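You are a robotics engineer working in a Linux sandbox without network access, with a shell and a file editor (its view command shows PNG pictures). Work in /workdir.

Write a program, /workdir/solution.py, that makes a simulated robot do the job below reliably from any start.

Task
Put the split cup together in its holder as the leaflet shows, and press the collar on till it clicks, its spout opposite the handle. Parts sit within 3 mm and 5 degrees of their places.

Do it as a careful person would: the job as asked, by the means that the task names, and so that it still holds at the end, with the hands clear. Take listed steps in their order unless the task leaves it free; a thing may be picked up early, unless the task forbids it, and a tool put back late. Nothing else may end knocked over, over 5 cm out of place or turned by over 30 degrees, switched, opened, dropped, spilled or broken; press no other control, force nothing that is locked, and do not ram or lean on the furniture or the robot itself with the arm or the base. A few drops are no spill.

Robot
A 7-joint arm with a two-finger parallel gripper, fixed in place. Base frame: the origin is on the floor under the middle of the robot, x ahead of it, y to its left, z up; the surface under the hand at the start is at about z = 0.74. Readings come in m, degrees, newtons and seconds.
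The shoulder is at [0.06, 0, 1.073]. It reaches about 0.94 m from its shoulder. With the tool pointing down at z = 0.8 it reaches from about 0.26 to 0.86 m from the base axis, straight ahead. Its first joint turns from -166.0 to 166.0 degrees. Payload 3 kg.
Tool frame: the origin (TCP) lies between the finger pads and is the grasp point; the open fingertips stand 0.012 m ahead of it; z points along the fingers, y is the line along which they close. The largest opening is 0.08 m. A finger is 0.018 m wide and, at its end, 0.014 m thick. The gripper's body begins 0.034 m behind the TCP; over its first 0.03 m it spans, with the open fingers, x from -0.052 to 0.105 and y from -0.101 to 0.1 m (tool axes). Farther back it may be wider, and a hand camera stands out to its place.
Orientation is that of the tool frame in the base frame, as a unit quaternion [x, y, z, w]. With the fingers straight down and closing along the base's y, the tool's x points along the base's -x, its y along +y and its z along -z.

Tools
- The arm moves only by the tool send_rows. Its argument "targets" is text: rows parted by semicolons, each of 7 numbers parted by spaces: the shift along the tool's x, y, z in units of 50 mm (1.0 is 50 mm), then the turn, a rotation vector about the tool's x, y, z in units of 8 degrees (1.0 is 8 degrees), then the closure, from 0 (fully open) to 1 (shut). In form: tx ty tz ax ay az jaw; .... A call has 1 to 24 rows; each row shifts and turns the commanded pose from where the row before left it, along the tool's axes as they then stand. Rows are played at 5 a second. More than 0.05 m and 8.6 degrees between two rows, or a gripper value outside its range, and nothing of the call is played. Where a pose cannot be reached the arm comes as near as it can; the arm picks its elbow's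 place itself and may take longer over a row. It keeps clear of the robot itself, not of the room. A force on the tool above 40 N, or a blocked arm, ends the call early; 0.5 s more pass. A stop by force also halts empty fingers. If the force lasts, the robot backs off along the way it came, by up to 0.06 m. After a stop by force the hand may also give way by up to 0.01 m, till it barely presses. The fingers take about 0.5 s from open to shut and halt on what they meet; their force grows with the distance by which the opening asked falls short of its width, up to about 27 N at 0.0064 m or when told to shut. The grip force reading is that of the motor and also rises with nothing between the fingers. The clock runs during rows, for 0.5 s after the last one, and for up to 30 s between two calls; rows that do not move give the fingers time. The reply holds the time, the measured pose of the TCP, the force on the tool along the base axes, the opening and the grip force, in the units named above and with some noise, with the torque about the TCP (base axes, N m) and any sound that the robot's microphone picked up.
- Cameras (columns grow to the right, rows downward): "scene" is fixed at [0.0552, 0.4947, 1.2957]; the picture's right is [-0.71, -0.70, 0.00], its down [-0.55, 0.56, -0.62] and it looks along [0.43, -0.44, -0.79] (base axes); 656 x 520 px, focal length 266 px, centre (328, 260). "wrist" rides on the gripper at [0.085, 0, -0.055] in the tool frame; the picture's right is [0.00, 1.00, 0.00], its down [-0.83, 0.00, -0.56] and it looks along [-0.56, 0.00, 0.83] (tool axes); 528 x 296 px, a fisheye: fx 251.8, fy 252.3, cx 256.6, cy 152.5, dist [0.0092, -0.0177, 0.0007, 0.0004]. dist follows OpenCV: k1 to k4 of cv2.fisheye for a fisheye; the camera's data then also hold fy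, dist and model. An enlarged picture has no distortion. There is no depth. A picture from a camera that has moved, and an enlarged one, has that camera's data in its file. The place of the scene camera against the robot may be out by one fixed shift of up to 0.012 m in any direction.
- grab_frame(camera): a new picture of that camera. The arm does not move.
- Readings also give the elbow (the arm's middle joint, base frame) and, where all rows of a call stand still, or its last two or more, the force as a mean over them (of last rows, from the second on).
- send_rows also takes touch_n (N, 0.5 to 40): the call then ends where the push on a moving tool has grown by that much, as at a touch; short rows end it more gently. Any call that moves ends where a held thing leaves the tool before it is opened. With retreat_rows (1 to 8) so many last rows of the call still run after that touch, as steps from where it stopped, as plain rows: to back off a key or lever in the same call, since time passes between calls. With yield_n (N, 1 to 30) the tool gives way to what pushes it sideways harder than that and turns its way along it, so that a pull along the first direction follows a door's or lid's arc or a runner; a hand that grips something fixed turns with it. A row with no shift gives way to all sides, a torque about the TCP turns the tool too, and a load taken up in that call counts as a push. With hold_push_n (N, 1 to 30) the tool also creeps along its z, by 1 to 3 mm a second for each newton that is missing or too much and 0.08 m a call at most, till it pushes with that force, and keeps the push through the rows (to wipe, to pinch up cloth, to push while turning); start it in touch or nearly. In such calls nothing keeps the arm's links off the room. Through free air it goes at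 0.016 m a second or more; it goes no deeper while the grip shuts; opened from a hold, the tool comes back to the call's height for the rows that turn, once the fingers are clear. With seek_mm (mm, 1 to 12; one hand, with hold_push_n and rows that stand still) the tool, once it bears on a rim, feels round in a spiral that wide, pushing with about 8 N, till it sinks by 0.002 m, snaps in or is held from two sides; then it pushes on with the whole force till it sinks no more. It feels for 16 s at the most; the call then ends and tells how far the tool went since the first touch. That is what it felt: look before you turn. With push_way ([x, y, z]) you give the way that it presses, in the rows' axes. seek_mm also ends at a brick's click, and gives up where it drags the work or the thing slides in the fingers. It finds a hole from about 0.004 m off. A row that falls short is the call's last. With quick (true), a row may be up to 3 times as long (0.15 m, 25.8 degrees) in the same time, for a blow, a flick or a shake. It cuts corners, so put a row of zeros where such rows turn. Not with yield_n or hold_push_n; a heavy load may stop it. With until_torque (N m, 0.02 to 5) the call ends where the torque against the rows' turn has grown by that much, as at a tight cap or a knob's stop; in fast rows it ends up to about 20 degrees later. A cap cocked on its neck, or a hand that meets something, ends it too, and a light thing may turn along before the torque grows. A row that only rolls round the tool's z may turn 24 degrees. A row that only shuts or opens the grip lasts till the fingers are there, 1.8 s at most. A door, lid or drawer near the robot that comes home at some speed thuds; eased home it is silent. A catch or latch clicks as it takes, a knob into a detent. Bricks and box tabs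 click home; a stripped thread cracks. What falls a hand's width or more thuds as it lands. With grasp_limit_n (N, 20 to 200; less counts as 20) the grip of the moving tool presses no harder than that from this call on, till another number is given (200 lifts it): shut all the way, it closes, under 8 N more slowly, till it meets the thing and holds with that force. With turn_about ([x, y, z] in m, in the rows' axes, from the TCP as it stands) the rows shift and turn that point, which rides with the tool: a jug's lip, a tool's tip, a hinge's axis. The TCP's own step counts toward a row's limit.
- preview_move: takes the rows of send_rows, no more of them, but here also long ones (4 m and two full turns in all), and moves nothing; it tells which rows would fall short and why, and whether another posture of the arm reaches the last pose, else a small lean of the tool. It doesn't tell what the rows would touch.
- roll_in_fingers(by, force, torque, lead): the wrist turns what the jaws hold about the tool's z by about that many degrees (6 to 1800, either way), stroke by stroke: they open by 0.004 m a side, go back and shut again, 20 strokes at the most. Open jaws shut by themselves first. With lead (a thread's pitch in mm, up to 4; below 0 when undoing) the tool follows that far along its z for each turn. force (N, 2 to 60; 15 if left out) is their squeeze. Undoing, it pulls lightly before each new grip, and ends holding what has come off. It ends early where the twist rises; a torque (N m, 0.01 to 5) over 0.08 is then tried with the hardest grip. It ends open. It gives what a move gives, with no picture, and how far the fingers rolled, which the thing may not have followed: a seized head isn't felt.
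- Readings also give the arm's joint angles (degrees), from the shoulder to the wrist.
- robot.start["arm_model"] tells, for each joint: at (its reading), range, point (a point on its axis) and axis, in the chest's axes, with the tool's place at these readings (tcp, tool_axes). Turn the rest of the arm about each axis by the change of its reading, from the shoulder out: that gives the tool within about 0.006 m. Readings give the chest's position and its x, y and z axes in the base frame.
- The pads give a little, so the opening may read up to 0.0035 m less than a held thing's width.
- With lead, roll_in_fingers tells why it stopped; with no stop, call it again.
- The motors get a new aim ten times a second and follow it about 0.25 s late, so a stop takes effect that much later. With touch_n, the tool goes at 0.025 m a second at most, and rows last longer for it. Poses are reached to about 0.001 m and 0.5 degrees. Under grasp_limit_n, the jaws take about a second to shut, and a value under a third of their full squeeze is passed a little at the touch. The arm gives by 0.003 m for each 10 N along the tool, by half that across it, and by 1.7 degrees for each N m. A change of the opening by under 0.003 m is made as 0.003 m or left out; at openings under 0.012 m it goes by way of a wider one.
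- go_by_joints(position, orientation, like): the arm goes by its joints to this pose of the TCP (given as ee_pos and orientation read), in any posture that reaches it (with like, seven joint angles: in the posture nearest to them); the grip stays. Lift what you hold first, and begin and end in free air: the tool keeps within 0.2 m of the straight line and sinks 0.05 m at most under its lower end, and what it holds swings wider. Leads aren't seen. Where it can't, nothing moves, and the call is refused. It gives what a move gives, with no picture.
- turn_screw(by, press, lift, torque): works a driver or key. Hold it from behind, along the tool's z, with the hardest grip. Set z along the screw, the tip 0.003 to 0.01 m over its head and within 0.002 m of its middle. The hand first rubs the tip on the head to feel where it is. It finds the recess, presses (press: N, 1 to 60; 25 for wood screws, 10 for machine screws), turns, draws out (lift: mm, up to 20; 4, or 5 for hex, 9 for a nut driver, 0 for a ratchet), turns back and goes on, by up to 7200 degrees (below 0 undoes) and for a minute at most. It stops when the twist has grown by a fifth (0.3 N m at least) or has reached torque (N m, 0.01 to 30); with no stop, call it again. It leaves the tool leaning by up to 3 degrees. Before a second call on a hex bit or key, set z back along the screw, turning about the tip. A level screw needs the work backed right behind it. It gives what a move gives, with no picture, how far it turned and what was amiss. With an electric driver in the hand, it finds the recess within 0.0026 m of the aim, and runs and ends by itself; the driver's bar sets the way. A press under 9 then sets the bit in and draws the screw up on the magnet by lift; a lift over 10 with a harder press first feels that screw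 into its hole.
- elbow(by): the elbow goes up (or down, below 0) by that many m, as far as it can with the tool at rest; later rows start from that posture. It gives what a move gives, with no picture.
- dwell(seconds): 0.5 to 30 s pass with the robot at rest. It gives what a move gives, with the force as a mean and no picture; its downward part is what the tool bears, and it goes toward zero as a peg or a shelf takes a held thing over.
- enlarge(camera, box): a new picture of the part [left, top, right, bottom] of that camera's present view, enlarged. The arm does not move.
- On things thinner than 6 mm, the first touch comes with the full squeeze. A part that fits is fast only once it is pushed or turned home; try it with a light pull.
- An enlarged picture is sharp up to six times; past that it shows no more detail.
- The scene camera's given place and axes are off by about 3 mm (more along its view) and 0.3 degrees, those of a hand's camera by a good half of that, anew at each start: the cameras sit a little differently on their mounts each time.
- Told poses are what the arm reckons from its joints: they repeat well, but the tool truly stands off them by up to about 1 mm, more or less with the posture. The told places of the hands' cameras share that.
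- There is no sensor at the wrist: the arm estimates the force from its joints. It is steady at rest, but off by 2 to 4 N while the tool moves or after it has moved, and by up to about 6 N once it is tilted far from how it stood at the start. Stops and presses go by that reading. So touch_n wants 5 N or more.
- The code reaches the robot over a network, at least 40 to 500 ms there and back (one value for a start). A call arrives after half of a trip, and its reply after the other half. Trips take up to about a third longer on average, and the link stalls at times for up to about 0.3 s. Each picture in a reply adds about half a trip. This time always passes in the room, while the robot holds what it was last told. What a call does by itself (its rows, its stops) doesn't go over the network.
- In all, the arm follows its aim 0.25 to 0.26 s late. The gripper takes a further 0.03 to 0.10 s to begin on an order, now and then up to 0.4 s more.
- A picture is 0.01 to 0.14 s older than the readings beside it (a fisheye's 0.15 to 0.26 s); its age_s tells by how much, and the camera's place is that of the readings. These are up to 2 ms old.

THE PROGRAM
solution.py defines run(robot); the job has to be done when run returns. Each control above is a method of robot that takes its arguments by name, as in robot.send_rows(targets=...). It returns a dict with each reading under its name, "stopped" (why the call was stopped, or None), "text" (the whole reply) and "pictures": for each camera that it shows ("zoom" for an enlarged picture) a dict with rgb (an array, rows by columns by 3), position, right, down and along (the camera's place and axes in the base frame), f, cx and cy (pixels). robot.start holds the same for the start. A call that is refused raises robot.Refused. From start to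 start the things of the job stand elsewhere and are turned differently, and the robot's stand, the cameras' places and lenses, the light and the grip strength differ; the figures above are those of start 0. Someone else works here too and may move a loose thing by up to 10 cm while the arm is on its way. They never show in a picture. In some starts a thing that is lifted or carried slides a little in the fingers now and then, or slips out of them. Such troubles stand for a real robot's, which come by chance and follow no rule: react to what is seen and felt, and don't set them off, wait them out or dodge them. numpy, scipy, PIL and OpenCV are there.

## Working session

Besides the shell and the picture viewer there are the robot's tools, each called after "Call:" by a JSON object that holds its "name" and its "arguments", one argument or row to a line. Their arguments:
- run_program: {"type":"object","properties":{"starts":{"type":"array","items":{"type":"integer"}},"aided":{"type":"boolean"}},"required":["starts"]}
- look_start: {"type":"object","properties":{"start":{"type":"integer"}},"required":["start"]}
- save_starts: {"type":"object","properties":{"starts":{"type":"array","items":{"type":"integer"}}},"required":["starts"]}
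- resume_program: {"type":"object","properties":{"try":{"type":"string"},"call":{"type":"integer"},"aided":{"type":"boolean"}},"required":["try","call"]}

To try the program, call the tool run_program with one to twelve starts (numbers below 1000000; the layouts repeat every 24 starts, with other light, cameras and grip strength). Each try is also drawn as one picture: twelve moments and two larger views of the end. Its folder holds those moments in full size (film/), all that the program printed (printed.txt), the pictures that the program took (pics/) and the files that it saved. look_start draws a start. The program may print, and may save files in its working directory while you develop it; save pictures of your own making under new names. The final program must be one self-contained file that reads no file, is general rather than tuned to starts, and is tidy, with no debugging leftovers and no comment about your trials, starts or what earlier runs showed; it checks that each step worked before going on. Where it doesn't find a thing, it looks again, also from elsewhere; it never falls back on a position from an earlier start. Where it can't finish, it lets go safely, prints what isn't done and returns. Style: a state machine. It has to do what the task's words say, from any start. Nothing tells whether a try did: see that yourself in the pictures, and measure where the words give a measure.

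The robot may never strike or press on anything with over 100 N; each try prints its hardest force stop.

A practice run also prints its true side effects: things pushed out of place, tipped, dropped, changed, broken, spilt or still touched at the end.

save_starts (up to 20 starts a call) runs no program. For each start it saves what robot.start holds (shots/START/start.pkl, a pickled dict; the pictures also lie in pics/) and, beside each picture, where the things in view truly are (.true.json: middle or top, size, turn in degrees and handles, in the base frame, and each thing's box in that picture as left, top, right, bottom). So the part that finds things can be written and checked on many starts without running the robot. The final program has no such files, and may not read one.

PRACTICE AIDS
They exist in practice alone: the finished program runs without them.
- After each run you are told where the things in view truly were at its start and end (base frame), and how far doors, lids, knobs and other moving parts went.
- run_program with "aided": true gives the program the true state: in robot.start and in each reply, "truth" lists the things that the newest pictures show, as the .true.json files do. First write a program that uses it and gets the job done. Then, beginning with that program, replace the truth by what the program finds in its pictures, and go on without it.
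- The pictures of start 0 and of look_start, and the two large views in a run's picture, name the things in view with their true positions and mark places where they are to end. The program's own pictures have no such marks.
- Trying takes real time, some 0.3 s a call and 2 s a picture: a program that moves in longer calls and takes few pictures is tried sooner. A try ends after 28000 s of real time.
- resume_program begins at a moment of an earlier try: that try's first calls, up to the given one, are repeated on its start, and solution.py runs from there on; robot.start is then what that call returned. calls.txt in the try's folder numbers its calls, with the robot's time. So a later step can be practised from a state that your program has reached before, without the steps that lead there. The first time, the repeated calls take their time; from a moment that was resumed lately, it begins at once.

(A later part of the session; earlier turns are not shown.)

```bash
cd /workdir; sed -n 300,325p src/f_job.py; cat src/e_parts.py
```

```text
        arm, tool = self.arm, self.plan.tool
        arm.opening = self.plan.grip.opening
        arm.go(advanced(tool, min(tool[2, 3] - HOVER_Z + 0.01, -0.03)))
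        arm.go(tool, step=0.005, touch=TOUCH_N)
        return self.pinch if arm.tool[2, 3] < tool[2, 3] + 2.5 * MM else self.back_off

    def close_on_part(self):
        """Shuts the fingers. Tells whether they hold the part."""
        self.hold = self.plan.grip.squeezed(inverse(self.arm.tool) @ self.plan.stand)
        self.arm.set_opening(0)
        return self.holding()

    def pinch(self):
        """Shuts the fingers, and makes sure that they hold the part as planned."""
        part = self.part
        if not self.close_on_part() or self.measure_hold(part.grip_spread, part.grip_spread, GRIP_ERRORS) < 0.25:
            return self.back_off
        self.hold = self.plan.grip.squeezed(self.hold)
        part.astray = True
        return self.lift

    def back_off(self):
        self.failed_grips.append(self.plan.tool)
        self.let_go()
        return self.find



# ---------------------------------------------------------------- the parts

MISSING, ENTERED, SEATED = "missing", "entered", "seated"
HOVER_Z = RIM_Z + 0.05


@dataclass
class Grip:
    """A way to hold a part."""
    pose: np.ndarray        # of the tool, in the part's frame
    width: float            # of the part there
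    opening: float          # of the fingers around it
    drawback: float = 0.0

    def squeezed(self, hold):
        """A part's pose in the tool once the fingers have centred it and laid its faces flat to their own."""
        faces = hold @ self.pose
        twist = turn(*np.degrees(np.cross(faces[:3, 1], (0, 1, 0))))
        return shifted(turned_about(hold, twist, faces[:3, 3]), np.array([0, -faces[1, 3], 0]))


@dataclass
class Plan:
    """How a part is to be moved: where it is, the grip on it, and where it goes."""
    stand: np.ndarray
    grip: Grip
    goal: np.ndarray

    @property
    def tool(self):
        return within_reach(self.stand @ self.grip.pose)

    @property
    def hover(self):
        return downward((*self.tool[:2, 3], HOVER_Z), yaw_and_tilt(self.tool)[0])


class Part:
    """A part of the cup. Its seat is a pose in the cup's frame."""
    name: str
    colour: tuple
    shape: list
    held_shape: list        # what shows of it in its colour between the fingers
    least_area: float       # of its patch in a picture,
    least_stray_area: float  # and of one that is worth a close look after a slip
    rest: Rest              # as it is laid out
    grips: list             # by which it can be fitted
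    seat: np.ndarray
    height: float
    least_overlap: float    # with the fingers, for it to be carried on
    mouth: np.ndarray       # the point of it that enters first
    travel: float           # from entering to its seat
    least_depth: float      # before it may be let go
    play: float             # with which it enters
    grip_spread: tuple      # of its pose: as it is gripped,
    held_spread: tuple      # as it is carried,
    slid_spread: tuple      # and after sliding in the fingers
    lookalikes: list        # turns about its middle that change its look but little
    alike = (0,)            # yaws that leave it the same
    astray = False          # whether it may lie anyhow, after a slip

    def sight(self, view, expected=None):
        """The best sighting of the part as it is laid out, or None; of two alike, the one near where it is expected."""
        def distance(sighting):
            return 0 if expected is None else length((sighting.middle - expected)[:2])

        def merit(sighting):
            return sighting.score - 4 * np.clip(distance(sighting), 0.015, 0.06)

        def best_from(seeds):
            rough = [sighting for seed in seeds for sighting in match(view, self.colour, self.rest, seed)[:3]]
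            return [refined([view], self.colour, self.rest, sighting.pose)
                    for sighting in sorted(rough, key=merit)[-6:] if sighting.score > 0.2]

        found = best_from(patches(view, self.colour, self.least_area))
        again = ([max(found, key=merit).middle] if found else []) + ([] if expected is None else [expected])
        found += best_from(map(view.project, again))
        if found and expected is not None:
            found = [refined([view], self.colour, rest, guess) for rough in (max(found, key=merit), min(found, key=distance))
                     for rest, guess in self.close_guesses(rough.pose)]
        return max(found, key=merit, default=None)

    def close_guesses(self, rough):
        """What a rough pose may turn out to be from close above."""
        return [(self.rest, rough)]

    def sight_anyhow(self, views, spot):
        """The best sighting of the part near a spot, however it lies."""
        anyhow = replace(self.rest, shape=self.shape, spread=(8, 8, 8, 15, 15, 15))

        def best_of(guesses):
            sightings = [refined(views, self.colour, anyhow, guess) for guess in guesses]
            return max(sightings, key=lambda one: sum(refined([view], self.colour, anyhow, one.pose).score for view in views))

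        found = best_of(tumbled_poses(views, self.shape, self.colour, spot)[:24:3])
        middle = pose(middle_of(self.shape))
        found = best_of([found.pose @ middle @ pose(rotation=flip) @ inverse(middle) for flip in self.lookalikes])
        tidy = refined(views, self.colour, self.rest, self.rest.at(found.middle, bearing(found.pose[:3, 0])))
        return tidy if tidy.score > found.score - 0.05 else found

    def rescues(self, stand, cup, spot):
        """Plans that take the part from where it has fallen to a bare spot or onto the cup, nearer to being fitted."""
        raise NotImplementedError

    def marks(self):
        """Points on the part that the hand has to stay clear of."""
        return np.vstack(self.shape)

    def deepest(self, hold):
        """How far the part is led in while it is held."""
        return self.travel + 2 * MM

    def settled(self, hold, grip):
        """A measured hold, put right where the fingers fix it better than a picture does."""
        return hold

    def overlap(self, hold):
        """How far the fingers reach down the part."""
        return self.height - place(inverse(hold), (0, 0, FINGERTIP))[2]

    def seating(self, view, cup, felt=False):
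        """Whether the part is missing, has entered or is seated, by a picture and by whether it was felt to be home."""
        raise NotImplementedError


class Divider(Part):
    height, least_overlap = 58 * MM, 8 * MM
    mouth, travel, least_depth, play = np.zeros(3), 58 * MM, 8 * MM, 0.6 * MM
    least_area, least_stray_area, alike = 1.2e-4, 2.4e-4, (0, 180)
    grips = [Grip(downward((0, 0, z * MM), 180), 3 * MM, 12 * MM, (z - 40) / 8) for z in (40, 48)]
    lookalikes = [turn(), turn(y=180)]
    grip_spread, held_spread, slid_spread = (2, 1, .05, 2, .1, 1), (.05, 1, .5, 1, .05, 1), (.05, 1, 5, 1, .05, 1)

    def __init__(self, kind, colour, size, slot):
        self.name, self.colour, self.size, self.shape = f"{kind} divider", colour, size, divider_shape(size)
        self.seat = pose((0, slot * 17 * MM, -58 * MM))
        self.top = box((-size / 2, size / 2), (-1.5, 1.5), (58,))
        self.held_shape = [self.top, box((size / 2,), (-1.5, 1.5), (3, 58))]
        above_block = [box((-size / 2, size / 2), (-1.5, 1.5), (16, 58))]
        self.rest = Rest(above_block, np.eye(3), BLOCK_Z, range(0, 180, 3), (5, 5, 0.1, 1.5, 0.1, 8))

    def close_guesses(self, rough):
        return [(replace(self.rest, shape=shape), spun(rough, yaw) @ pose((x * MM, 0, 0)))
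                for shape in (self.shape, self.held_shape) for yaw in self.alike for x in (0, -6, 6)]

    def edge_grips(self):
        """Grips across the plate's height: square to one face, or aslant at an end."""
        face = pose(middle_of(self.shape), turn(x=-90))
        spots = [(x, 0, 10.5) for x in (0, -20, 20)] + [(end * (self.size / 2 - 3), end * 40, 6) for end in (1, -1)]
        for (x, swing, back), yaw in itertools.product(spots, (0, 180)):
            tool = face @ pose((x * MM, 0, 0), turn(y=swing)) @ downward(back * MM * UP, yaw)
            yield Grip(tool, 58 * MM, 70 * MM, abs(x) / 40 + abs(swing) / 20)

    def face_grips(self):
        """Grips on the plate's faces, all round its border."""
        half = self.size / 2
        borders = ((0, 29, half), (90, half, 29), (180, 29, half), (270, half, 29))
        for (side, reach, span), along, lean in itertools.product(borders, (-1, 0, 1), (-30, 0, 30)):
            tip = pose(np.array([along * (span - 12), 0, reach - 13]) * MM, turn(y=lean))
            tool = pose(middle_of(self.shape), turn(y=side)) @ tip @ downward(FINGERTIP * UP, 0)
            yield Grip(tool, 3 * MM, 13 * MM, 1 + abs(along) / 4)

    def rescues(self, stand, cup, spot):
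        """Taken by its edges it goes flat onto the cup, jutting out; taken by its faces it is tipped onto the table."""
        for face in (spun(stand, yaw) for yaw in self.alike):
            for grip, side in itertools.product(self.edge_grips(), (45, -45)):
                flat = pose((17 * heading(side) + 1.5 * UP) * MM, turn(z=side + 90) @ turn(x=90))
                yield Plan(face, grip, cup @ flat)
            for grip in self.face_grips():
                tipped = turn(x=25) @ FINGERS_DOWN @ grip.pose[:3, :3].T
                yield Plan(face, grip, Rest(self.shape, tipped, TABLE_Z).at(spot, azimuth(spot)))

    def marks(self):
        half = self.size / 2
        return np.array([(x, 0, z) for x in np.linspace(-half, half, 11) for z in np.linspace(0, 58, 7)]) * MM

    def deepest(self, hold):
        return self.height - self.overlap(hold) - 2 * MM

    def settled(self, hold, grip):
        return grip.squeezed(hold)

    def seating(self, view, cup, felt=False):
        millimetre, inside = view.scale(cup[:3, 3]) * MM, view.draw(CUP_BODY, cup)[0]
        frames = [shifted(cup @ self.seat, rise * MM * UP) for rise in range(0, 50, 2)]
        tops = [view.draw([self.top], frame)[0] for frame in frames]
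        bodies = [grown(view.draw(self.shape, frame)[0], round(1.5 * millimetre)) for frame in frames]
        bands = [inside * (grown(top, round(5 * millimetre)) > body) for top, body in zip(tops, bodies)]
        in_slot = [view.share(self.colour, top) > 0.25 and view.share(self.colour, band) < 0.12
                   for top, band in zip(tops, bands)]
        may_jut = max(view.share(self.colour, top > bodies[0]) for top in tops[2:]) > 0.15
        if in_slot[0] and (felt or not may_jut):
            return SEATED
        return ENTERED if any(in_slot) and not felt else MISSING


class Handle(Part):
    name, colour, least_area, least_stray_area = "handle", PURPLE, 3e-4, 1.2e-4
    shape = held_shape = HANDLE_SHAPE
    rest = Rest(shape, np.eye(3), TABLE_Z)
    lookalikes = [turn(), turn(z=180)]
    seat = pose((77.15 * MM, 0, -41.5 * MM))
    height, least_overlap = 32 * MM, 7 * MM
    mouth, travel, least_depth, play = np.array([-21.25 * MM, 0, 0]), 33 * MM, 8 * MM, 0.3 * MM
    grips = [Grip(downward((1 * MM, 0, z * MM), yaw), 13.6 * MM, 32 * MM, (z - 20) / 10 + (180 - yaw) / 500)
             for z in (20, 28, 36) for yaw in (180, 0)]
    grip_spread, held_spread, slid_spread = (2, .5, .05, 1, .1, 1), (.1, .3, .2, .3, .1, .3), (.5, .5, 5, 1, 1, 1)

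    def rescues(self, stand, cup, spot):
        """It is taken across any of its sides and set down on its feet, else on its side, else as it lay."""
        sides = [((0, 0, 22), turn(z=90), 45.5), ((14, 0, 22), turn(), 13.6), ((17.5, 0, 16), turn(x=90), 31.7)]
        aims = [(turn(x=roll + by), abs(roll) / 18) for roll in (0, 90, -90) for by in (0, 12, -12)] + [(stand[:3, :3], 10)]
        for (point, across, width), swing, yaw, back in itertools.product(sides, np.arange(16) * 22.5, (0, 180), (0, 7)):
            tool = pose(np.array(point) * MM, across @ turn(y=swing)) @ downward(back * MM * UP, yaw)
            for rotation, drawback in aims if tilt_of(stand @ tool) < 50 else []:
                tilt = tilt_of(pose(rotation=rotation) @ tool)
                grip = Grip(tool, width * MM, (width + 16) * MM, drawback + tilt / 40 + back / 14)
                for way in range(0, 360, 30) if tilt < 58 else []:
                    yield Plan(stand, grip, Rest(self.shape, rotation, TABLE_Z).at(spot, way))

    def seating(self, view, cup, felt=False):
        guesses = [shifted(cup @ self.seat, rise * MM * UP) for rise in (0, 10, 20)]
        support = best_fit(view, self.shape[2:], self.colour, guesses, (.5, 2, 5, 1, 1, 2))[1]
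        return MISSING if support < 0.5 else SEATED if felt else ENTERED


class Collar(Part):
    name, colour, least_area, least_stray_area = "collar", PURPLE, 1e-3, 2e-3
    shape = held_shape = COLLAR_SHAPE
    rest = Rest(shape, np.eye(3), TABLE_Z)
    lookalikes = [turn(z=yaw) @ turn(x=flip) for yaw in range(0, 360, 20) for flip in (0, 180)]
    seat = pose((0, 0, -7.5 * MM))
    height, least_overlap = 23.7 * MM, 7.5 * MM
    mouth, travel, least_depth, play = np.zeros(3), 7.5 * MM, 4 * MM, 0.4 * MM
    grips = [Grip(downward((55.25 * heading(angle) + 24.7 * UP) * MM, angle + side), 3 * MM, 16 * MM)
             for angle in range(-140, 141, 10) for side in (90, -90)]
    grip_spread, held_spread, slid_spread = (2, 2, .5, 2, 2, 2), (1, 1, 1, 1.5, 1.5, 1.5), (2, 2, 5, 3, 3, 2)

    def rescues(self, stand, cup, spot):
        return [Plan(stand, grip, self.rest.at(spot, bearing(stand[:3, 0]))) for grip in self.grips]

    def seating(self, view, cup, felt=False):
        seat = cup @ self.seat
        found, support = fit([view], self.shape, self.colour, seat, (1, 1, 2, 2, 2, 3))
        miss = change_between(seat, found)
        in_place = support > 0.6 and length(miss[:3]) < 3 and length(miss[3:]) < 4
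        return MISSING if not in_place else SEATED if felt else ENTERED


def parts_in_order():
    """The parts in the order of the leaflet."""
    return [Divider("long", RED, 99, 0), Divider("medium", TEAL, 92, 1), Divider("medium", TEAL, 92, -1),
            Divider("short", YELLOW, 69, 2), Divider("short", YELLOW, 69, -2), Handle(), Collar()]
```

```bash
cd /workdir; cat src/a_geometry.py src/b_view.py
```

```text
"""Put the split cup together: five dividers, the handle, and the collar pressed on till it clicks.

Parts are found by fitting their outlines to pictures of the wrist camera. A state machine (Job)
takes each part through finding, grasping, checking the hold, fitting and checking the result.
Lengths are in metres and angles in degrees; part drawings are written in millimetres.
"""
import copy
import itertools
from collections import Counter
from contextlib import suppress
from dataclasses import dataclass, replace

import cv2
import numpy as np
from scipy.ndimage import map_coordinates
from scipy.spatial.transform import Rotation

MM = 0.001
UP = np.array([0.0, 0.0, 1.0])


# ---------------------------------------------------------------- poses (4 x 4 matrices)

def pose(position=(0, 0, 0), rotation=np.eye(3)):
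    matrix = np.eye(4)
    matrix[:3, :3], matrix[:3, 3] = rotation, position
    return matrix


def turn(x=0.0, y=0.0, z=0.0):
    """The rotation matrix of a rotation vector."""
    return Rotation.from_rotvec([x, y, z], degrees=True).as_matrix()


def rotation_vector(rotation):
    return Rotation.from_matrix(rotation).as_rotvec(degrees=True)


def inverse(frame):
    return np.linalg.inv(frame)


def place(frame, points):
    """Points given in a frame, in the frame's parent."""
    return np.asarray(points) @ frame[:3, :3].T + frame[:3, 3]


def shifted(frame, by):
    return pose(frame[:3, 3] + by, frame[:3, :3])


def spun(frame, yaw):
    """A frame turned about its own z."""
    return frame @ pose(rotation=turn(z=yaw))


def turned_about(frame, rotation, pivot):
    return pose(pivot + rotation @ (frame[:3, 3] - pivot), rotation @ frame[:3, :3])


def moved(frame, change):
    """A frame shifted (mm) and turned along and about its own axes."""
    return frame @ pose(change[:3] * MM, turn(*change[3:]))


def change_between(before, after):
    step = inverse(before) @ after
    return np.r_[step[:3, 3] / MM, Rotation.from_matrix(step[:3, :3]).as_rotvec(degrees=True)]


def heading(yaw):
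    return np.array([np.cos(np.radians(yaw)), np.sin(np.radians(yaw)), 0.0])


def bearing(vector):
    return float(np.degrees(np.arctan2(vector[1], vector[0])))


def wrap(angle, middle=0.0, period=360.0):
    return (angle - middle + period / 2) % period - period / 2 + middle


def length(vector):
    return float(np.linalg.norm(vector))


def angle_between(a, b):
    return float(np.degrees(np.arctan2(length(np.cross(a, b)), np.dot(a, b))))


# ---------------------------------------------------------------- shapes (lists of convex solids)

def box(xs, ys, zs, bevel=0.0):
    """The corners of a box, its edges cut back by a bevel."""
    corners = np.array(list(itertools.product(xs, ys, zs)), float)
    if bevel:
        inward = np.sign(corners.mean(0) - corners) * bevel
        corners = np.vstack([corners + inward * keep for keep in 1 - np.eye(3)])
    return corners * MM


def ring(radii, zs, first=0.0, last=360.0, step=7.5):
    """A ring, or an arc of one, as a row of wedges."""
    angles = np.radians(np.linspace(first, last, round((last - first) / step) + 1))
    return [np.array([(r * np.cos(a), r * np.sin(a), z) for a in pair for r in radii for z in zs]) * MM
            for pair in zip(angles, angles[1:])]


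def both_sides(solid):
    return [solid, solid * (1, -1, 1)]


def prism(outline, zs):
    return np.array([(x, y, z) for x, y in outline for z in zs]) * MM


def divider_shape(size):
    """A plate whose two lower corners are cut off."""
    half = size / 2
    return [np.vstack([box((-half, half), (-1.5, 1.5), (3, 58)), box((3 - half, half - 3), (-1.5, 1.5), (0,))])]


# A part's frame lies in the middle of its foot; x runs the way that the cup's x does when it is fitted.
HANDLE_SHAPE = [box((-23, -19.5), (-8, 8), (0, 32), 0.45), box((-20.5, -10.5), (-3.9, 3.9), (2, 32), 0.4),
                box((-12, 22.5), (-6.8, 6.8), (21.3, 32), 1.15), box((13, 22.5), (-6.8, 6.8), (0.3, 30), 1.15)]
COLLAR_SHAPE = (ring((53.75, 56.75), (0, 23.7), -157.5, 157.5) + ring((53.75, 56.75), (0, 11.5), 157.5, 202.5)
                + ring((46, 55), (7.9, 11.5)) + [box((55, 64), (-11.4, 11.4), (0, 11.5), 0.5)]
                + both_sides(prism([(-50.3, 21.2), (-51.7, 23.6), (-71, 8.2), (-72.4, 10.6)], (8, 23.7)))
                + [prism([(-50.3, 21.2), (-50.3, -21.2), (-71.9, 9), (-71.9, -9)], (9, 11.5))])

# The cup's frame lies in the middle of its rim, x toward the handle's slot.
CUP_BODY = [np.vstack(ring((53,), (-50, 0)))]
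CUP_RIM = [np.vstack(pair) for pair in zip(ring((50, 52.2), (0,), step=5), ring((53.15,), (-1,), step=5))]
SLOT_BLOCK = [box((52, 61), (-11.5, 11.5), (-44.5, -8.5))]
SLOT_FACES = (both_sides(box((53.5, 61), (8.55, 11.5), (-8.5,))) + both_sides(box((58.25, 61), (4.55, 8.55), (-8.5,)))
              + both_sides(box((61,), (4.55, 11.5), (-44.5, -8.5))) + [box((61,), (-11.5, 11.5), (-44.5, -41.5))])


def finger_shape(opening):
    """Both fingers, in the tool's frame."""
    gap = opening / 2 / MM
    link = np.array([(x, gap + y, z) for x in (-10, 10) for y, z in ((8, -8), (15, -8), (17, -34), (32, -34))])
    return both_sides(box((-9, 9), (gap, gap + 14), (-9, 10))) + both_sides(link * MM)


# ---------------------------------------------------------------- pictures

# Colours as (hue, its tolerance, least saturation, most saturation), with the white put right.
PURPLE, RED = (275, 45, 0.22, 2), (12, 12, 0.62, 2)
YELLOW, TEAL = (50, 14, 0.58, 2), (172, 28, 0.18, 2)
BROWN, GREY = (24, 6, 0.35, 0.65), (0, 360, -1, 0.16)
BARE_WOOD = (38, 6.5, 0.2, 0.5)


class View:
    """A picture and its camera, with the colour cast (white) taken out."""

    def __init__(self, picture, white, origin=None):
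        self.rgb = cv2.GaussianBlur((picture["rgb"] / white).astype(np.float32), (0, 0), 0.7)
        self.hsv = cv2.cvtColor(self.rgb / 255, cv2.COLOR_RGB2HSV)
        self.size = self.rgb.shape[:2]
        self.hidden = np.zeros(self.size, bool)
        self.origin = np.asarray(picture["position"] if origin is None else origin, float)
        self.axes = np.array([picture["right"], picture["down"], picture["along"]], float)
        self.focal = np.array([picture["f"], picture.get("fy", picture["f"])], float)
        self.centre = np.array([picture["cx"], picture["cy"]], float) - 0.5
        self.fisheye = picture["dist"] if picture.get("model") == "fisheye" else None
        self.maps = {}

    def likeness(self, colour):
        """How much each pixel has this colour, from 0 to 1."""
        if colour not in self.maps:
            hue, tolerance, least, most = colour
            h, s, v = np.moveaxis(self.hsv, -1, 0)
            margins = [(tolerance - abs(wrap(h - hue))) / 4, (s - least) / 0.08, (most - s) / 0.08, (v - 0.07) / 0.04]
            self.maps[colour] = np.clip(np.min(margins, 0) + 0.5, 0, 1)
        return self.maps[colour]

    def radius(self, angle):
        """How far from the centre, in focal lengths, a ray at this angle to the axis falls."""
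        if self.fisheye is None:
            return np.tan(np.minimum(angle, 1.5))
        return angle * np.polyval([*self.fisheye[::-1], 1.0], angle ** 2)

    def project(self, points):
        local = (np.asarray(points) - self.origin) @ self.axes.T
        aside = np.linalg.norm(local[..., :2], axis=-1, keepdims=True) + 1e-12
        angle = np.minimum(np.arctan2(aside, local[..., 2:]), 1.6)
        return self.centre + self.focal * self.radius(angle) * local[..., :2] / aside

    def on_level(self, pixel, z):
        """The point at height z that a pixel shows, or None if it looks past that level."""
        aside = (np.asarray(pixel, float) - self.centre) / self.focal + 1e-9
        angles = np.linspace(0, 1.45, 600)
        angle = np.interp(length(aside), self.radius(angles), angles)
        ray = np.r_[np.sin(angle) * aside / length(aside), np.cos(angle)] @ self.axes
        return self.origin + ray * (z - self.origin[2]) / ray[2] if ray[2] < -0.2 else None

    def scale(self, point):
        """Pixels to the metre at a point."""
        return self.focal[0] / length(point - self.origin)

    def shows(self, pixels):
        within = ((pixels >= 2) & (pixels <= np.array(self.size[::-1]) - 3)).all(-1)
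        return within & (sample(self.hidden.view(np.uint8), pixels) < 0.5)

    def draw(self, solids, frame):
        """The mask that solids cover, and the hull of each as (corner numbers, pixels)."""
        mask, hulls = np.zeros(self.size, np.uint8), []
        pixels = self.project(place(frame, np.vstack(solids))).astype(np.float32)
        for corners in np.split(pixels, np.cumsum([len(solid) for solid in solids])[:-1]):
            order = cv2.convexHull(corners, returnPoints=False)[:, 0]
            cv2.fillConvexPoly(mask, np.rint(corners[order] * 16).astype(np.int32), 1, shift=4)
            hulls.append((order, corners[order]))
        return mask, hulls

    def without(self, solids, frame):
        """The same view with what these solids cover left out of all measuring."""
        view = copy.copy(self)
        view.hidden = self.hidden | (grown(self.draw(solids, frame)[0], 4) > 0)
        return view

    def share(self, colour, mask):
        """How much of a mask has this colour."""
        return float(self.likeness(colour)[mask > 0].mean()) if mask.any() else 0.0

    def outline(self, solids, frame):
        """Points on the visible outline of solids, in their own frame, and its outward normals."""
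        mask, hulls = self.draw(solids, frame)
        ends = np.vstack([np.stack([solid[order], solid[np.roll(order, -1)]], 1)
                          for solid, (order, _) in zip(solids, hulls)])
        runs = np.vstack([np.roll(corners, -1, 0) - corners for _, corners in hulls])
        spans = np.linalg.norm(runs, axis=1) + 1e-9
        counts = np.clip(np.rint(spans / 3), 0, 60).astype(int)
        edge = np.repeat(np.arange(len(counts)), counts)
        share = (np.arange(len(edge)) - np.repeat(np.cumsum(counts) - counts, counts) + 0.5) / counts[edge]
        points = ends[edge, 0] + share[:, None] * (ends[edge, 1] - ends[edge, 0])
        normals = (runs[:, ::-1] * (1, -1) / spans[:, None])[edge]
        pixels = self.project(place(frame, points))
        keep = self.shows(pixels) & (sample(mask, pixels + 2.2 * normals) < 0.3)
        return points[keep], normals[keep]

    def edges(self, pixels, normals, colour, reach):
        """Where along each normal the thing ends, and how clearly. With no colour: where it gets darker."""
        steps = np.arange(-reach - 3, reach + 4)
        line = pixels[:, None] + steps[:, None] * normals[:, None]
        rgb = sample(self.rgb, line)
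        slope = np.linalg.norm(rgb[:, 2:] - rgb[:, :-2], axis=-1)
        if colour is None:
            level = np.log(rgb.sum(-1) + 30)
            drop = (level[:, 2:-4] - level[:, 4:-2]) * 6
        else:
            level = sample(self.likeness(colour), line)
            drop = np.maximum(level[:, :-6], level[:, 1:-5]) - np.minimum(level[:, 5:-1], level[:, 6:])
        peak = (slope[:, 2:-2] >= slope[:, 1:-3]) & (slope[:, 2:-2] >= slope[:, 3:-1])
        clear = np.clip(drop, 0, 1) * peak * slope[:, 2:-2] / (slope[:, 2:-2] + 12) * self.shows(line[:, 3:-3])
        best = np.argmax(clear * np.exp(-0.5 * (steps[3:-3] / reach) ** 2), 1)
        rows = np.arange(len(best))
        before, at, after = (slope[rows, best + k] for k in (1, 2, 3))
        between = np.clip((after - before) / (2 * np.maximum(2 * at - before - after, 1e-6)), -0.5, 0.5)
        return steps[3:-3][best] + between, clear[rows, best]


def sample(image, pixels):
    """Values of a picture at pixels given as (..., 2), between the pixels' centres too."""
    if image.ndim == 3:
        return np.stack([sample(image[..., channel], pixels) for channel in range(3)], -1)
    return map_coordinates(image, [pixels[..., 1], pixels[..., 0]], np.float32, order=1, mode="nearest")


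def grown(mask, by):
    return cv2.dilate(mask, cv2.getStructuringElement(cv2.MORPH_ELLIPSE, (2 * by + 1, 2 * by + 1)))


def white_of(picture):
    """The colour cast of a picture, from its bright and nearly grey pixels."""
    rgb = cv2.blur(picture["rgb"].astype(np.float32), (5, 5)).reshape(-1, 3)
    rgb = rgb[(rgb.min(1) > 80) & (rgb.max(1) < 250)]
    white = np.ones(3)
    for limit in (0.26, 0.18, 0.12):
        even = rgb / white
        pale = rgb[even.min(1) > (1 - limit) * even.max(1)]
        if len(pale) > 200:
            white = np.median(pale / pale.mean(1, keepdims=True), 0)
    return white


# ---------------------------------------------------------------- fitting shapes to pictures

def fit(views, solids, colour, guess, spread, reach=4.0):
    """Moves a guessed pose till the solids' outline lies on edges of the pictures.

    The spread tells how far the guess may be off along (mm) and about its own axes, the reach how
    far (mm) to look for edges at first. Gives the pose and the share of the outline that was found.
    """
    change, spread, support = np.zeros(6), np.asarray(spread, float), 0.0
    for stage in (1, 1, 0.6, 0.35, 0.2, 0):
        frame, marks = moved(guess, change), []
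        for view in views:
            points, normals = view.outline(solids, frame)
            pixels = view.project(place(frame, points))
            span = int(np.clip(reach * MM * stage * view.scale(frame[:3, 3]), 3, 40))
            offsets, clear = view.edges(pixels, normals, colour, span)
            # A long straight edge counts for little more than a short one.
            shares = 1 / ((normals @ normals.T > 0.97).sum(1) + 8)
            marks.append((view, points, normals, (pixels * normals).sum(1) + offsets, clear, shares, 0 * shares + span))
        targets, clear, shares, spans = (np.concatenate([mark[k] for mark in marks]) for k in (3, 4, 5, 6))
        if len(targets) < 12:
            return guess, 0.0

        def misses(trial):
            return targets - np.concatenate([(view.project(place(moved(guess, trial), points)) * normals).sum(1)
                                             for view, points, normals, *_ in marks])

        miss = misses(change)
        slopes = np.stack([(miss - misses(change + 0.05 * axis)) / 0.05 for axis in np.eye(6)], 1)
        step = np.zeros(6)
        for softness in (1, 0.6, 0.35, 0.35):
            weights = 25 * shares * clear / (1 + ((miss - slopes @ step) / (softness * spans)) ** 2) ** 2
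            weighted = slopes.T * weights
            step = np.linalg.solve(weighted @ slopes + np.diag(spread ** -2), weighted @ miss - change / spread ** 2)
        change += step
        support = float(np.average((clear > 0.15) & (abs(miss - slopes @ step) < 1.5), weights=shares))
    return moved(guess, change), support


def best_fit(view, solids, colour, guesses, spread, reach=3.0):
    """The best of the fits that begin at several guesses."""
    return max((fit([view], solids, colour, guess, spread, reach) for guess in guesses), key=lambda trial: trial[1])


def stencil(view, solids, frame):
    """Weights that add up to 1 over the solids and to -1 over a band around them."""
    mask = view.draw(solids, frame)[0]
    band = grown(mask, int(np.clip(3 * MM * view.scale(frame[:3, 3]), 2, 12))) - mask
    mask, band = mask * ~view.hidden, band * ~view.hidden
    return (mask / max(mask.sum(), 1) - band / max(band.sum(), 1)).astype(np.float32)


def agreement(view, solids, colour, frame):
    """1 where the colour fills the solids' outline and no more, 0 where it has nothing to do with it."""
    return float((stencil(view, solids, frame) * view.likeness(colour)).sum())
```

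```bash
cd /workdir; cat src/c_find.py src/d_arm.py; cat dev/tail.py dev/drop.py
```

```text
# ---------------------------------------------------------------- finding the cup

TABLE_Z = 0.74
RIM_Z = TABLE_Z + 0.068
HOLDER_Z = TABLE_Z + 0.018
BLOCK_Z = TABLE_Z + 0.022


def spot_cup(view):
    """The middle of a grey disc of the cup's size in a brown holder, or None."""
    cell = 0.004
    xs, ys = np.meshgrid(np.arange(-0.9, 1.0, cell), np.arange(-0.95, 0.95, cell))
    radii = np.hypot(*np.meshgrid(*[np.arange(-18, 19) * cell] * 2))
    disc, band = radii < 0.050, (radii > 0.057) & (radii < 0.067)

    def mean_over(area, colour, z):
        pixels = view.project(np.dstack([xs, ys, np.full_like(xs, z)]))
        level = sample(view.likeness(colour), pixels) * view.shows(pixels)
        return cv2.filter2D(level, -1, area / area.sum())

    rim = mean_over(disc, GREY, RIM_Z) - mean_over(band, GREY, RIM_Z)
    score = rim * np.minimum(mean_over(band, BROWN, HOLDER_Z) / 0.3, 1)
    best = np.unravel_index(np.argmax(score), score.shape)
    return np.array([xs[best], ys[best], RIM_Z]) if score[best] > 0.3 else None


def fit_rim(view, cup, reach=4.0, rise=1.0):
    """The cup's pose with its place measured anew, and how much of the rim bears that out."""
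    return fit([view], CUP_RIM, None, cup, (reach, reach, rise, 0.1, 0.1, 0.01), reach)


def spot_slot(views, middle):
    """The cup's yaw, roughly: the side on which something grey stands out from its body."""
    clear = [(view, grown(view.draw(CUP_BODY, pose(middle))[0], 3) == 0) for view in views]

    def greyness(yaw):
        masks = [(view, free & (view.draw(SLOT_BLOCK, pose(middle, turn(z=yaw)))[0] > 0)) for view, free in clear]
        return sum((view.likeness(GREY)[mask] - 0.6).sum() for view, mask in masks)

    return max(range(0, 360, 3), key=greyness)


def fit_slot(view, cup, doubt):
    """The cup's pose with its yaw measured on the handle's slot, and how much of the slot bears that out."""
    guesses = [spun(cup, yaw) for yaw in range(-doubt, doubt + 1)]
    turned, support = best_fit(view, SLOT_FACES, None, guesses, (0.1, 0.05, 0.1, 0.01, 0.01, 2), 1.0)
    return pose(cup[:3, 3], turn(z=bearing(turned[:3, 0]))), support


# ---------------------------------------------------------------- finding loose parts

@dataclass(eq=False)
class Rest:
    """A way for a part to stand or lie: what shows of it, how it is turned, and the height it rests on."""
    shape: list
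    rotation: np.ndarray
    level: float
    yaws: range = range(0, 360, 10)
    spread: tuple = (5, 5, 0.6, 0.3, 0.3, 8)

    def at(self, spot, yaw):
        """The part's pose when the middle of what shows of it lies over a spot."""
        rotation = turn(z=yaw) @ self.rotation
        corners = np.vstack(self.shape) @ rotation.T
        middle = rotation @ middle_of(self.shape)
        return pose([spot[0] - middle[0], spot[1] - middle[1], self.level - corners[:, 2].min()], rotation)


@dataclass
class Sighting:
    rest: Rest
    pose: np.ndarray
    score: float

    @property
    def middle(self):
        return place(self.pose, middle_of(self.rest.shape))

    @property
    def upright(self):
        """The pose without the lean that a slot allows: fingers that lean would wedge the part in it."""
        return turned_about(self.pose, turn(z=bearing(self.pose[:3, 0])) @ self.pose[:3, :3].T, self.middle)


def middle_of(solids):
    corners = np.vstack(solids)
    return (corners.min(0) + corners.max(0)) / 2


def patches(view, colour, least_area, least_wood=0.0):
    """The middles (pixels) of the patches of a colour that aren't printed on white paper, with some table around."""
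    coloured = np.uint8((view.likeness(colour) > 0.5) & ~view.hidden)
    count, labels, stats, middles = cv2.connectedComponentsWithStats(coloured)
    for label in range(1, count):
        spot = view.on_level(middles[label], TABLE_Z + 0.02)
        if spot is None or stats[label, cv2.CC_STAT_AREA] < least_area * view.scale(spot) ** 2:
            continue
        mask = np.uint8(labels == label)
        near, far = ((grown(mask, by) > grown(mask, 3)) & ~view.hidden for by in (6, 20))
        if view.share(GREY, near) < 0.6 and view.share(BARE_WOOD, far) >= least_wood:
            yield middles[label]


def match(view, colour, rest, pixel):
    """Poses near a pixel in which a part fits the colour there, the best first."""
    height = place(rest.at((0, 0), 0), middle_of(rest.shape))[2]
    spot = view.on_level(pixel, height)
    if spot is None:
        return []
    slack = int(0.035 * view.scale(spot))
    level = np.pad(view.likeness(colour), slack)
    found = []
    for yaw in rest.yaws:
        weights = stencil(view, rest.shape, rest.at(spot, yaw))
        left, top, wide, high = cv2.boundingRect(np.uint8(weights != 0))
        if not wide:
            continue
        scores = cv2.matchTemplate(level[top:top + high + 2 * slack, left:left + wide + 2 * slack],
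                                   weights[top:top + high, left:left + wide], cv2.TM_CCORR)
        _, score, _, where = cv2.minMaxLoc(scores)
        there = view.on_level(pixel + np.array(where) - slack, height)
        if there is not None:
            found.append(Sighting(rest, rest.at(there, yaw), score))
    return sorted(found, key=lambda sighting: -sighting.score)


def tumbled_poses(views, solids, colour, spot):
    """Poses near a spot, however turned, in which solids cover much of their colour and little else; the best first."""
    random = np.random.default_rng(int(views[0].rgb.sum()))
    middle = middle_of(solids)
    owners = [solids[number] for number in np.linspace(0, len(solids) - 1, 60).round().astype(int)]
    points = np.array([random.dirichlet(np.full(len(solid), 1.5 / len(solid))) @ solid for solid in owners]) - middle
    levels = [cv2.GaussianBlur(view.likeness(colour) * ~view.hidden, (0, 0), MM * view.scale(spot)) for view in views]

    def merit(guesses):
        clouds = guesses[:, None, :3] + points @ Rotation.from_rotvec(guesses[:, 3:]).as_matrix().transpose(0, 2, 1)
        fills, areas = [], []
        for view, level in zip(views, levels):
            pixels = view.project(clouds)
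            scatter = pixels - pixels.mean(1, keepdims=True)
            fills.append(sample(level, pixels) * (clouds[..., 2] > TABLE_Z - 3 * MM))
            areas.append(np.sqrt(abs(np.linalg.det(scatter.transpose(0, 2, 1) @ scatter))))
        return (np.mean(fills, 0) ** 2).mean(1) * np.mean(np.mean(fills, 2) * areas, 0) ** 0.5

    guesses = np.c_[spot + random.normal(0, 0.02, (2500, 3)), Rotation.random(2500, random).as_rotvec()]
    scores = merit(guesses)
    for stride in np.geomspace(1, 0.1, 240):
        trials = guesses + stride * random.normal(0, np.repeat([0.008, 0.25], 3), guesses.shape)
        trial_scores = merit(trials)
        better = trial_scores > scores
        guesses[better], scores[better] = trials[better], trial_scores[better]
        keep = np.argsort(-scores)[:max(int(0.97 * len(scores)), 40)]
        guesses, scores = guesses[keep], scores[keep]
    return [pose(guess[:3], turn(*np.degrees(guess[3:]))) @ pose(-middle) for guess in guesses]


def refined(views, colour, rest, guess):
    """A sighting fitted to pictures, scored by its colour and its outline alike."""
    frame, support = fit(views, rest.shape, colour, guess, rest.spread)
    return Sighting(rest, frame, (support + np.mean([agreement(view, rest.shape, colour, frame) for view in views])) / 2)


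# ---------------------------------------------------------------- the arm

SHOULDER = np.array([0.06, 0.0, 1.073])
CAMERA_MOUNT = np.array([0.085, 0.0, -0.055])
FINGERS_DOWN = np.diag([-1.0, 1.0, -1.0])
EASY_YAWS = (-97, 178)
FULL_OPENING = 0.08
FINGERTIP = 0.012


def azimuth(point):
    return bearing(point - SHOULDER)


def downward(position, yaw):
    """The tool with its fingers straight down and its camera looking along a yaw."""
    return pose(position, turn(z=yaw) @ FINGERS_DOWN)


def yaw_and_tilt(tool):
    """The tool's yaw, counted within the wrist's range, and its tilt as a rotation vector."""
    back = -tool[:3, 2]
    axis = np.cross(UP, back)
    tilt = axis / max(length(axis), 1e-9) * angle_between(UP, back)
    return wrap(bearing(-turn(*-tilt) @ tool[:3, 0]), azimuth(tool[:3, 3]) + 45), tilt


def tilt_of(tool):
    return angle_between(tool[:3, 2], -UP)


def awkwardness(tool):
    """By how much the tool's yaw lies outside the range that the wrist takes with ease."""
    yaw = yaw_and_tilt(tool)[0] - azimuth(tool[:3, 3])
    return abs(yaw - np.clip(yaw, *EASY_YAWS))


def spare_reach(tool):
    """How far the wrist stays short of the stretched arm's length."""
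    flange = tool[:3, 3] - 0.2104 * tool[:3, 2] - SHOULDER
    along = flange @ tool[:3, 2]
    return 0.7193 - np.hypot(along, length(flange - along * tool[:3, 2]) - 0.088)


def within_reach(tool, pivot=None, stroke=0.0):
    """The tool, leaned outward about a pivot just so far that the arm reaches it and a stroke beyond."""
    pivot = tool[:3, 3] if pivot is None else pivot
    for lean in np.arange(0, 40, 0.25):
        leaned = turned_about(tool, turn(*heading(azimuth(pivot) - 90) * lean), pivot)
        if spare_reach(advanced(leaned, stroke)) > 0.004:
            break
    return leaned


def advanced(tool, by):
    return shifted(tool, by * tool[:3, 2])


def at_height(tool, z):
    return shifted(tool, (z - tool[2, 3]) * UP)


def path_between(start, target, step):
    """Poses along a straight line, with the wrist turning the way that keeps it within its range."""
    ends = np.array([np.r_[tool[:3, 3], np.hstack(yaw_and_tilt(tool))] for tool in (start, target)])
    way = ends[1] - ends[0]
    count = int(max(length(way[:3]) / step, (abs(way[3]) + length(way[4:])) / 7)) + 1
    return [turned_about(downward(row[:3], row[3]), turn(*row[4:]), row[:3])
            for row in np.linspace(*ends, count + 1)[1:]]


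class Mishap(Exception):
    """A move ended early: the arm was blocked or fell short, or what it held left the fingers."""


class Arm:
    """Moves the tool to poses of the base frame, and takes pictures with the wrist camera."""

    def __init__(self, robot):
        self.robot = robot
        self.read(robot.start)
        self.aim, self.opening, self.mount = self.tool, FULL_OPENING, CAMERA_MOUNT
        self.white = white_of(robot.start["pictures"]["wrist"])
        self.first_view, self.first_tool = View(robot.start["pictures"]["wrist"], self.white), self.tool

    def read(self, reply):
        self.tool = pose(reply["ee_pos"], Rotation.from_quat(reply["orientation"]).as_matrix())
        self.width, self.joints, self.heard = reply["width"], reply["joint angles"], str(reply.get("heard", ""))

    def rows(self, poses):
        steps = [change_between(before, after) for before, after in zip([self.aim, *poses], poses)]
        rows = [[*step[:3] / 50, *step[3:] / 8, 1 - self.opening / FULL_OPENING] for step in steps]
        return "; ".join(" ".join(f"{x:.5f}" for x in row) for row in rows)

    def play(self, poses, touch=None):
        """Plays a row for each pose. Tells whether a touch of the given force ended them."""
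        guard = {"touch_n": touch} if touch else {}
        for first in range(0, len(poses), 24):
            batch = poses[first:first + 24]
            reply = self.robot.send_rows(targets=self.rows(batch), **guard)
            self.read(reply)
            stopped = reply["stopped"] or ("fell short" if length(change_between(batch[-1], self.tool)) > 20 else "")
            self.aim = self.tool if stopped else batch[-1]
            if "as much as was asked" in stopped:
                return True
            if stopped:
                raise Mishap(stopped)
        return False

    def go(self, target, step=0.03, touch=None, pressing=False):
        """Moves straight to a pose and stands still. Tells whether a touch ended the move."""
        target = within_reach(target)
        touched = self.play([*path_between(self.aim, target, step), target], touch)
        if not touched and not pressing:
            # Rows are steps from the last aim, so what is known of that aim is kept true to the readings.
            miss = change_between(self.aim, self.tool)
            self.aim = moved(self.aim, miss * (0.4 if length(miss[:3]) < 1.5 else 1))
        return touched

    def draw_along(self, by, push):
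        """Moves sideways and all the while presses down on what the fingertips touch."""
        poses = [shifted(self.aim, by * share) for share in np.linspace(0, 1, 24)]
        self.read(self.robot.send_rows(targets=self.rows(poses), hold_push_n=push))
        self.aim = self.tool

    def can_go(self, *targets):
        """Whether the arm would reach these poses, one after the other."""
        return "fall short" not in self.robot.preview_move(targets=self.rows(targets))["text"]

    def unwind(self):
        """Takes the posture in which the arm stands in one upright plane, if there is a way to it."""
        ahead = azimuth(self.tool[:3, 3])
        with suppress(self.robot.Refused):
            self.read(self.robot.go_by_joints(
                position=self.tool[:3, 3].tolist(), orientation=Rotation.from_matrix(self.tool[:3, :3]).as_quat().tolist(),
                like=[ahead, -10, 0, 130, 0, 60, ahead - yaw_and_tilt(self.tool)[0]]))
            self.aim = self.tool

    def lift_elbow(self):
        """Takes the elbow as high as it goes with the tool at rest."""
        with suppress(self.robot.Refused):
            self.read(self.robot.elbow(by=0.3))

    def rise(self, z):
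        if self.aim[2, 3] < z - 0.005:
            self.go(at_height(self.aim, z))

    def travel(self, target):
        """Goes to a pose by way of a height at which the hand is clear of the work."""
        self.rise(min(target[2, 3], RIM_Z + 0.08))
        self.go(target)

    def set_opening(self, opening):
        self.opening = opening
        self.play([self.aim] * 2)

    def picture(self, points=None, margin=0.0):
        """The wrist camera's whole picture, or the enlarged part of it that holds the points and a margin."""
        if points is None:
            return self.robot.grab_frame(camera="wrist")["pictures"]["wrist"]
        points = place(self.first_tool @ inverse(self.tool), points)
        pixels, border = self.first_view.project(points), margin * self.first_view.scale(points.mean(0))
        size = np.array(self.first_view.size[::-1])
        low = np.clip(pixels.min(0) - border, 0, size - 40)
        high = np.clip(pixels.max(0) + border, low + 40, size)
        return self.robot.enlarge(camera="wrist", box=[int(x) for x in (*low, *high)])["pictures"]["zoom"]

    def look(self, solids=None, frame=None, margin=0.01):
        """A view of everything, or a close one of solids that stand at a pose."""
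        picture = self.picture() if solids is None else self.picture(place(frame, np.vstack(solids)), margin)
        return View(picture, self.white, place(self.tool, self.mount)).without(finger_shape(self.width), self.tool)


# ======== dev logging (not part of the final program)
import io as _io, contextlib as _cl, pickle as _pk, traceback as _tb
_LOG=[]; _ST=dict(state='',job=None,t=0,truth=None,n=0)
np.set_printoptions(precision=2,suppress=True,linewidth=200)
def _r(x,k=2): return np.round(np.asarray(x,float),k).tolist()
class _Robot:
    def __init__(s,r): s.r=r; s.start=r.start; s.Refused=r.Refused
    def __getattr__(s,name):
        def call(**k):
            try: rep=getattr(s.r,name)(**k)
            except s.Refused as e: print('   REFUSED',name,e); raise
            _ST['n']+=1; _ST['t']=rep.get('time',_ST['t']); _ST['rep']=rep if 'ee_pos' in rep else _ST.get('rep')
            if rep.get('heard'): print('   HEARD',rep['heard'],rep.get('contact_force'))
            if rep.get('stopped') and 'as much as was asked' not in rep['stopped']: print('   STOP',rep['stopped'],rep['ee_pos'],rep['contact_force'])
            if name in('grab_frame','enlarge'):
                j=_ST['job']; a=j.arm; _ST['truth']=rep.get('truth')
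                _LOG.append(dict(n=_ST['n'],cam=k['camera'] if name=='grab_frame' else 'zoom',tag=_ST['state'],p=a.tool[:3,3].copy(),R=a.tool[:3,:3].copy(),width=a.width,truth=rep.get('truth'),time=_ST['t'],mount=a.mount.copy(),white=a.white.copy(),cup=j.cup,hold=j.hold))
            return rep
        return call
def _wrap_state(name):
    f=getattr(Job,name)
    def g(self):
        _ST['state']=name+' '+(self.part.name if self.todo else ''); q=self.arm.joints; print('%s #%d t%.0f'%(_ST['state'],_ST['n'],_ST['t']),*(['Q',q] if abs(q[2])>45 else []))
        r=f(self)
        if name in('gauge','inspect') and self.cup is not None: print('   cup',_r(self.cup[:2,3]*1000,1),_r(bearing(self.cup[:3,0])),'mount',_r((self.arm.mount-CAMERA_MOUNT)*1000,1))
        if name=='size_up' and self.plan: print('   plan',_r(self.plan.grip.pose[:3,3]*1000,0),'w',self.plan.grip.width,'tilt',_r(angle_between(-UP,self.plan.tool[:3,2]),0),'goal',_r(self.plan.goal[:3,3]*1000,0))
        if name in('find','approach','search') and self.sighting and not (name=='find' and r==self.search): print('   sight',"t%.0f n%.0f"%(angle_between(UP,self.sighting.pose[:3,2]),angle_between(UP,self.sighting.pose[:3,1])),_r(self.sighting.middle*1000,0),_r(bearing(self.sighting.pose[:3,0]),0),_r(self.sighting.score))
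        if name=='approach' and self.plan: print('   grip',_r(self.plan.grip.pose[:3,3]*1000,0),_r(bearing(-self.plan.grip.pose[:3,0]),0),'lean',_r(angle_between(-UP,self.plan.tool[:3,2]),1))
        if name in('pinch','lift','align') and self.hold is not None: print('   hold',_r(change_between(inverse(self.plan.grip.pose),self.hold),1),'w',self.arm.width,'sup',_r(_ST.get('sup',0)),'ov',_r(self.part.overlap(self.hold)*1000,1))
        return r
    g.__name__=name; setattr(Job,name,g)
for _n in 'get_ready survey gauge inspect find approach grasp lift put_back align insert push_home press recover give_up finish pinch back_off size_up drag set_down scoop search salvage stand_up'.split():
    if hasattr(Job,_n): _wrap_state(_n)
_fit=fit
def fit(*a,**k):
    r=_fit(*a,**k)
    if a[2] is not None: _ST.setdefault('sups',[]).append(r[1]); _ST['sup']=max(_ST['sups'])
    return r
_look=Arm.look
def _look2(self,*a,**k):
    _ST['sups']=[]; return _look(self,*a,**k)
Arm.look=_look2
_go=Arm.go
def _go2(self,target,*a,**k):
    r=_go(self,target,*a,**k); j=_ST['job']; d=change_between(within_reach(target),self.tool)
    if _ST['state'].startswith('insert') and j.hold is not None and k.get('touch'):
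        m=place(inverse(j.cup@j.part.seat)@self.tool@j.hold,j.part.mouth)-j.part.mouth-j.part.travel*UP
        print('   mouth',_r(m*1000,1),'touch' if r else '',_r(change_between(j.cup@j.part.seat,self.tool@j.hold)[3:],1))
    elif r: print('   touch',_r(d[:3],1),_ST['rep']['contact_force'])
    elif not k.get('pressing') and length(d[:3])>3: print('   OFF',_r(d,1),_ST['rep']['joint angles'])
    return r
Arm.go=_go2
def run(robot):
    b=_io.StringIO()
    try:
        with _cl.redirect_stdout(b):
            _ST['job']=j=Job(_Robot(robot)); j.run(); print('END t%.0f calls %d'%(_ST['t'],_ST['n']))
    except Exception: b.write(_tb.format_exc())
    finally: open('out.txt','w').write(b.getvalue()); _pk.dump(_LOG,open('log.pkl','wb')); print(*b.getvalue().splitlines()[-2:])
# practice harness: lets one part go in mid-carry. DROP=(names, stop afterwards)
_rows=Arm.rows; _D={}
def _rows2(self,poses):
    t=_rows(self,poses); j=_ST['job']
    if 'rng' not in _D:
        _D['rng']=g=np.random.default_rng(int(abs(self.first_tool[:3,3]).sum()*1e4)); _D['k']=DROP[0][g.integers(len(DROP[0]))]; _D['f']=g.uniform(*DROP[2])
    if _ST['state'].startswith('align') and len(j.done)==_D['k'] and 'done' not in _D and len(poses)>3:
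        R=[r.split() for r in t.split('; ')]; k=int(_D['f']*len(R)); _D['done']=1
        for r in R[k:]: r[6]='%.3f'%(1-(j.plan.grip.width+.004)/.08)
        t='; '.join(' '.join(r) for r in R); print('   OFF DROP',j.part.name,k,len(R))
    return t
Arm.rows=_rows2
if DROP[1]:
    _find=Job.find
    def _find2(self):
        if 'done' not in _D: return _find(self)
        _ST['state']='dropped'
        for b,l in [(0,.17),(0,-.17),(0,0)]: self.overlook(self.cup[:3,3],b,l); self.arm.look()
        self.arm.look([box((-220,220),(-170,170),(-68,))],pose(self.cup[:3,3],turn(z=azimuth(self.cup[:3,3])+90)))
    Job.find=_find2
```

```bash
cd /workdir; cat tmp/s1.py; echo ----; cat tmp/s8.py; echo ----; cat tmp/ed.py; ls runs | tail -30
```

```text
import sys,glob,time,pickle; sys.path.insert(0,'dev')
from data import *
S=lib()
def cases(pat):
    for run in sorted(glob.glob('runs/'+pat)):
        L=load(run); i=0
        while i<len(L):
            if L[i]['tag'].startswith('search') and L[i]['cam']=='zoom':
                es=L[i:i+3]; i+=3
                yaw=[S.yaw_and_tilt(S.pose(e['p'],e['R']))[0] for e in es]
                sp=np.mean([e['p']+.02*S.heading(y) for e,y in zip(es,yaw)],0)
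                sp[2]=S.RIM_Z if np.linalg.norm((sp-es[0]['cup'][:3,3])[:2])<.06 else S.BLOCK_Z
                part=[p for p in S.parts_in_order() if p.name==es[0]['tag'][7:]][0]
                yield run,es,sp,part
            else: i+=1
def desc(s): return "t%.0f n%.0f"%(S.angle_between(S.UP,s.pose[:3,2]),S.angle_between(S.UP,s.pose[:3,1]))+' %s up-yaw %.0f %.2f'%(np.round(s.middle*1000),S.bearing(s.pose[:3,2]),s.score)
if __name__=='__main__':
  for run,es,sp,part in cases(sys.argv[1]):
    V=[view2(S,run,e) for e in es]; t=time.time()
    s=part.sight_anyhow(V,sp)
    anyhow=S.replace(part.rest,shape=part.shape,spread=(8,8,8,15,15,15))
    fl=S.refined(V,part.colour,anyhow,S.turned_about(s.pose,s.pose[:3,:3]@part.lookalikes[1]@s.pose[:3,:3].T,s.middle))
    print(run[5:],es[0]['n'],part.name,desc(s),'| flip %.2f'%fl.score,'%.1fs'%(time.time()-t),flush=True)
----
import sys; sys.path.insert(0,'tmp')
from s1 import *
import copy
def into(v,cup,colour):
    body=v.draw(S.CUP_BODY,cup)[0]
    op,rim=(v.draw([np.vstack(S.ring((r,),(0,)))],cup)[0] for r in(47,54))
    front=S.grown(np.uint8((v.likeness(colour)>.5)&(rim==0)),int(5e-3*v.scale(cup[:3,3])))
    w=copy.copy(v); w.hidden=v.hidden|((body>op)&(front==0)); return w
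for pat,idx in(('054_start20',[0,1,2,3]),('048_start147',[0,1,2]),('054_start14',[0]),('054_start1[3679]',None),('044_start*',None)):
  for i,(run,es,sp,part) in enumerate(cases(pat)):
    if idx and i not in idx or sp[2]<.8 or (idx is None and i>14): continue
    V=[view2(S,run,e) for e in es]; cup=es[0]['cup']; sp=cup[:3,3]-.01*S.UP
    a=part.sight_anyhow(V,sp); b=part.sight_anyhow([into(v,cup,part.colour) for v in V],sp)
    print(run[5:],i,part.name,desc(a),'|',desc(b),flush=True)
----
def ed(path,*pairs):
    p='/workdir/'+path; s=open(p).read()
    for a,b in zip(pairs[::2],pairs[1::2]):
        assert s.count(a)==1,(path,s.count(a),a[:70]); s=s.replace(a,b)
    open(p,'w').write(s)
def between(path,a,b,new):
    p='/workdir/'+path; s=open(p).read(); assert s.count(a)==1,(path,s.count(a),a); i=s.index(a); j=s.index(b,i+1) if b else len(s)
    open(p,'w').write(s[:i]+new+s[j:])
047_start5
047_start6
047_start9
048_start145
048_start146
048_start147
048_start148
048_start149
048_start150
048_start151
048_start152
048_start153
048_start154
048_start155
048_start156
049_start154
050_start154
051_start147
052_start147
053_start147
054_start13
054_start14
054_start15
054_start16
054_start17
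054_start18
054_start19
054_start20
054_start21
054_start22
```

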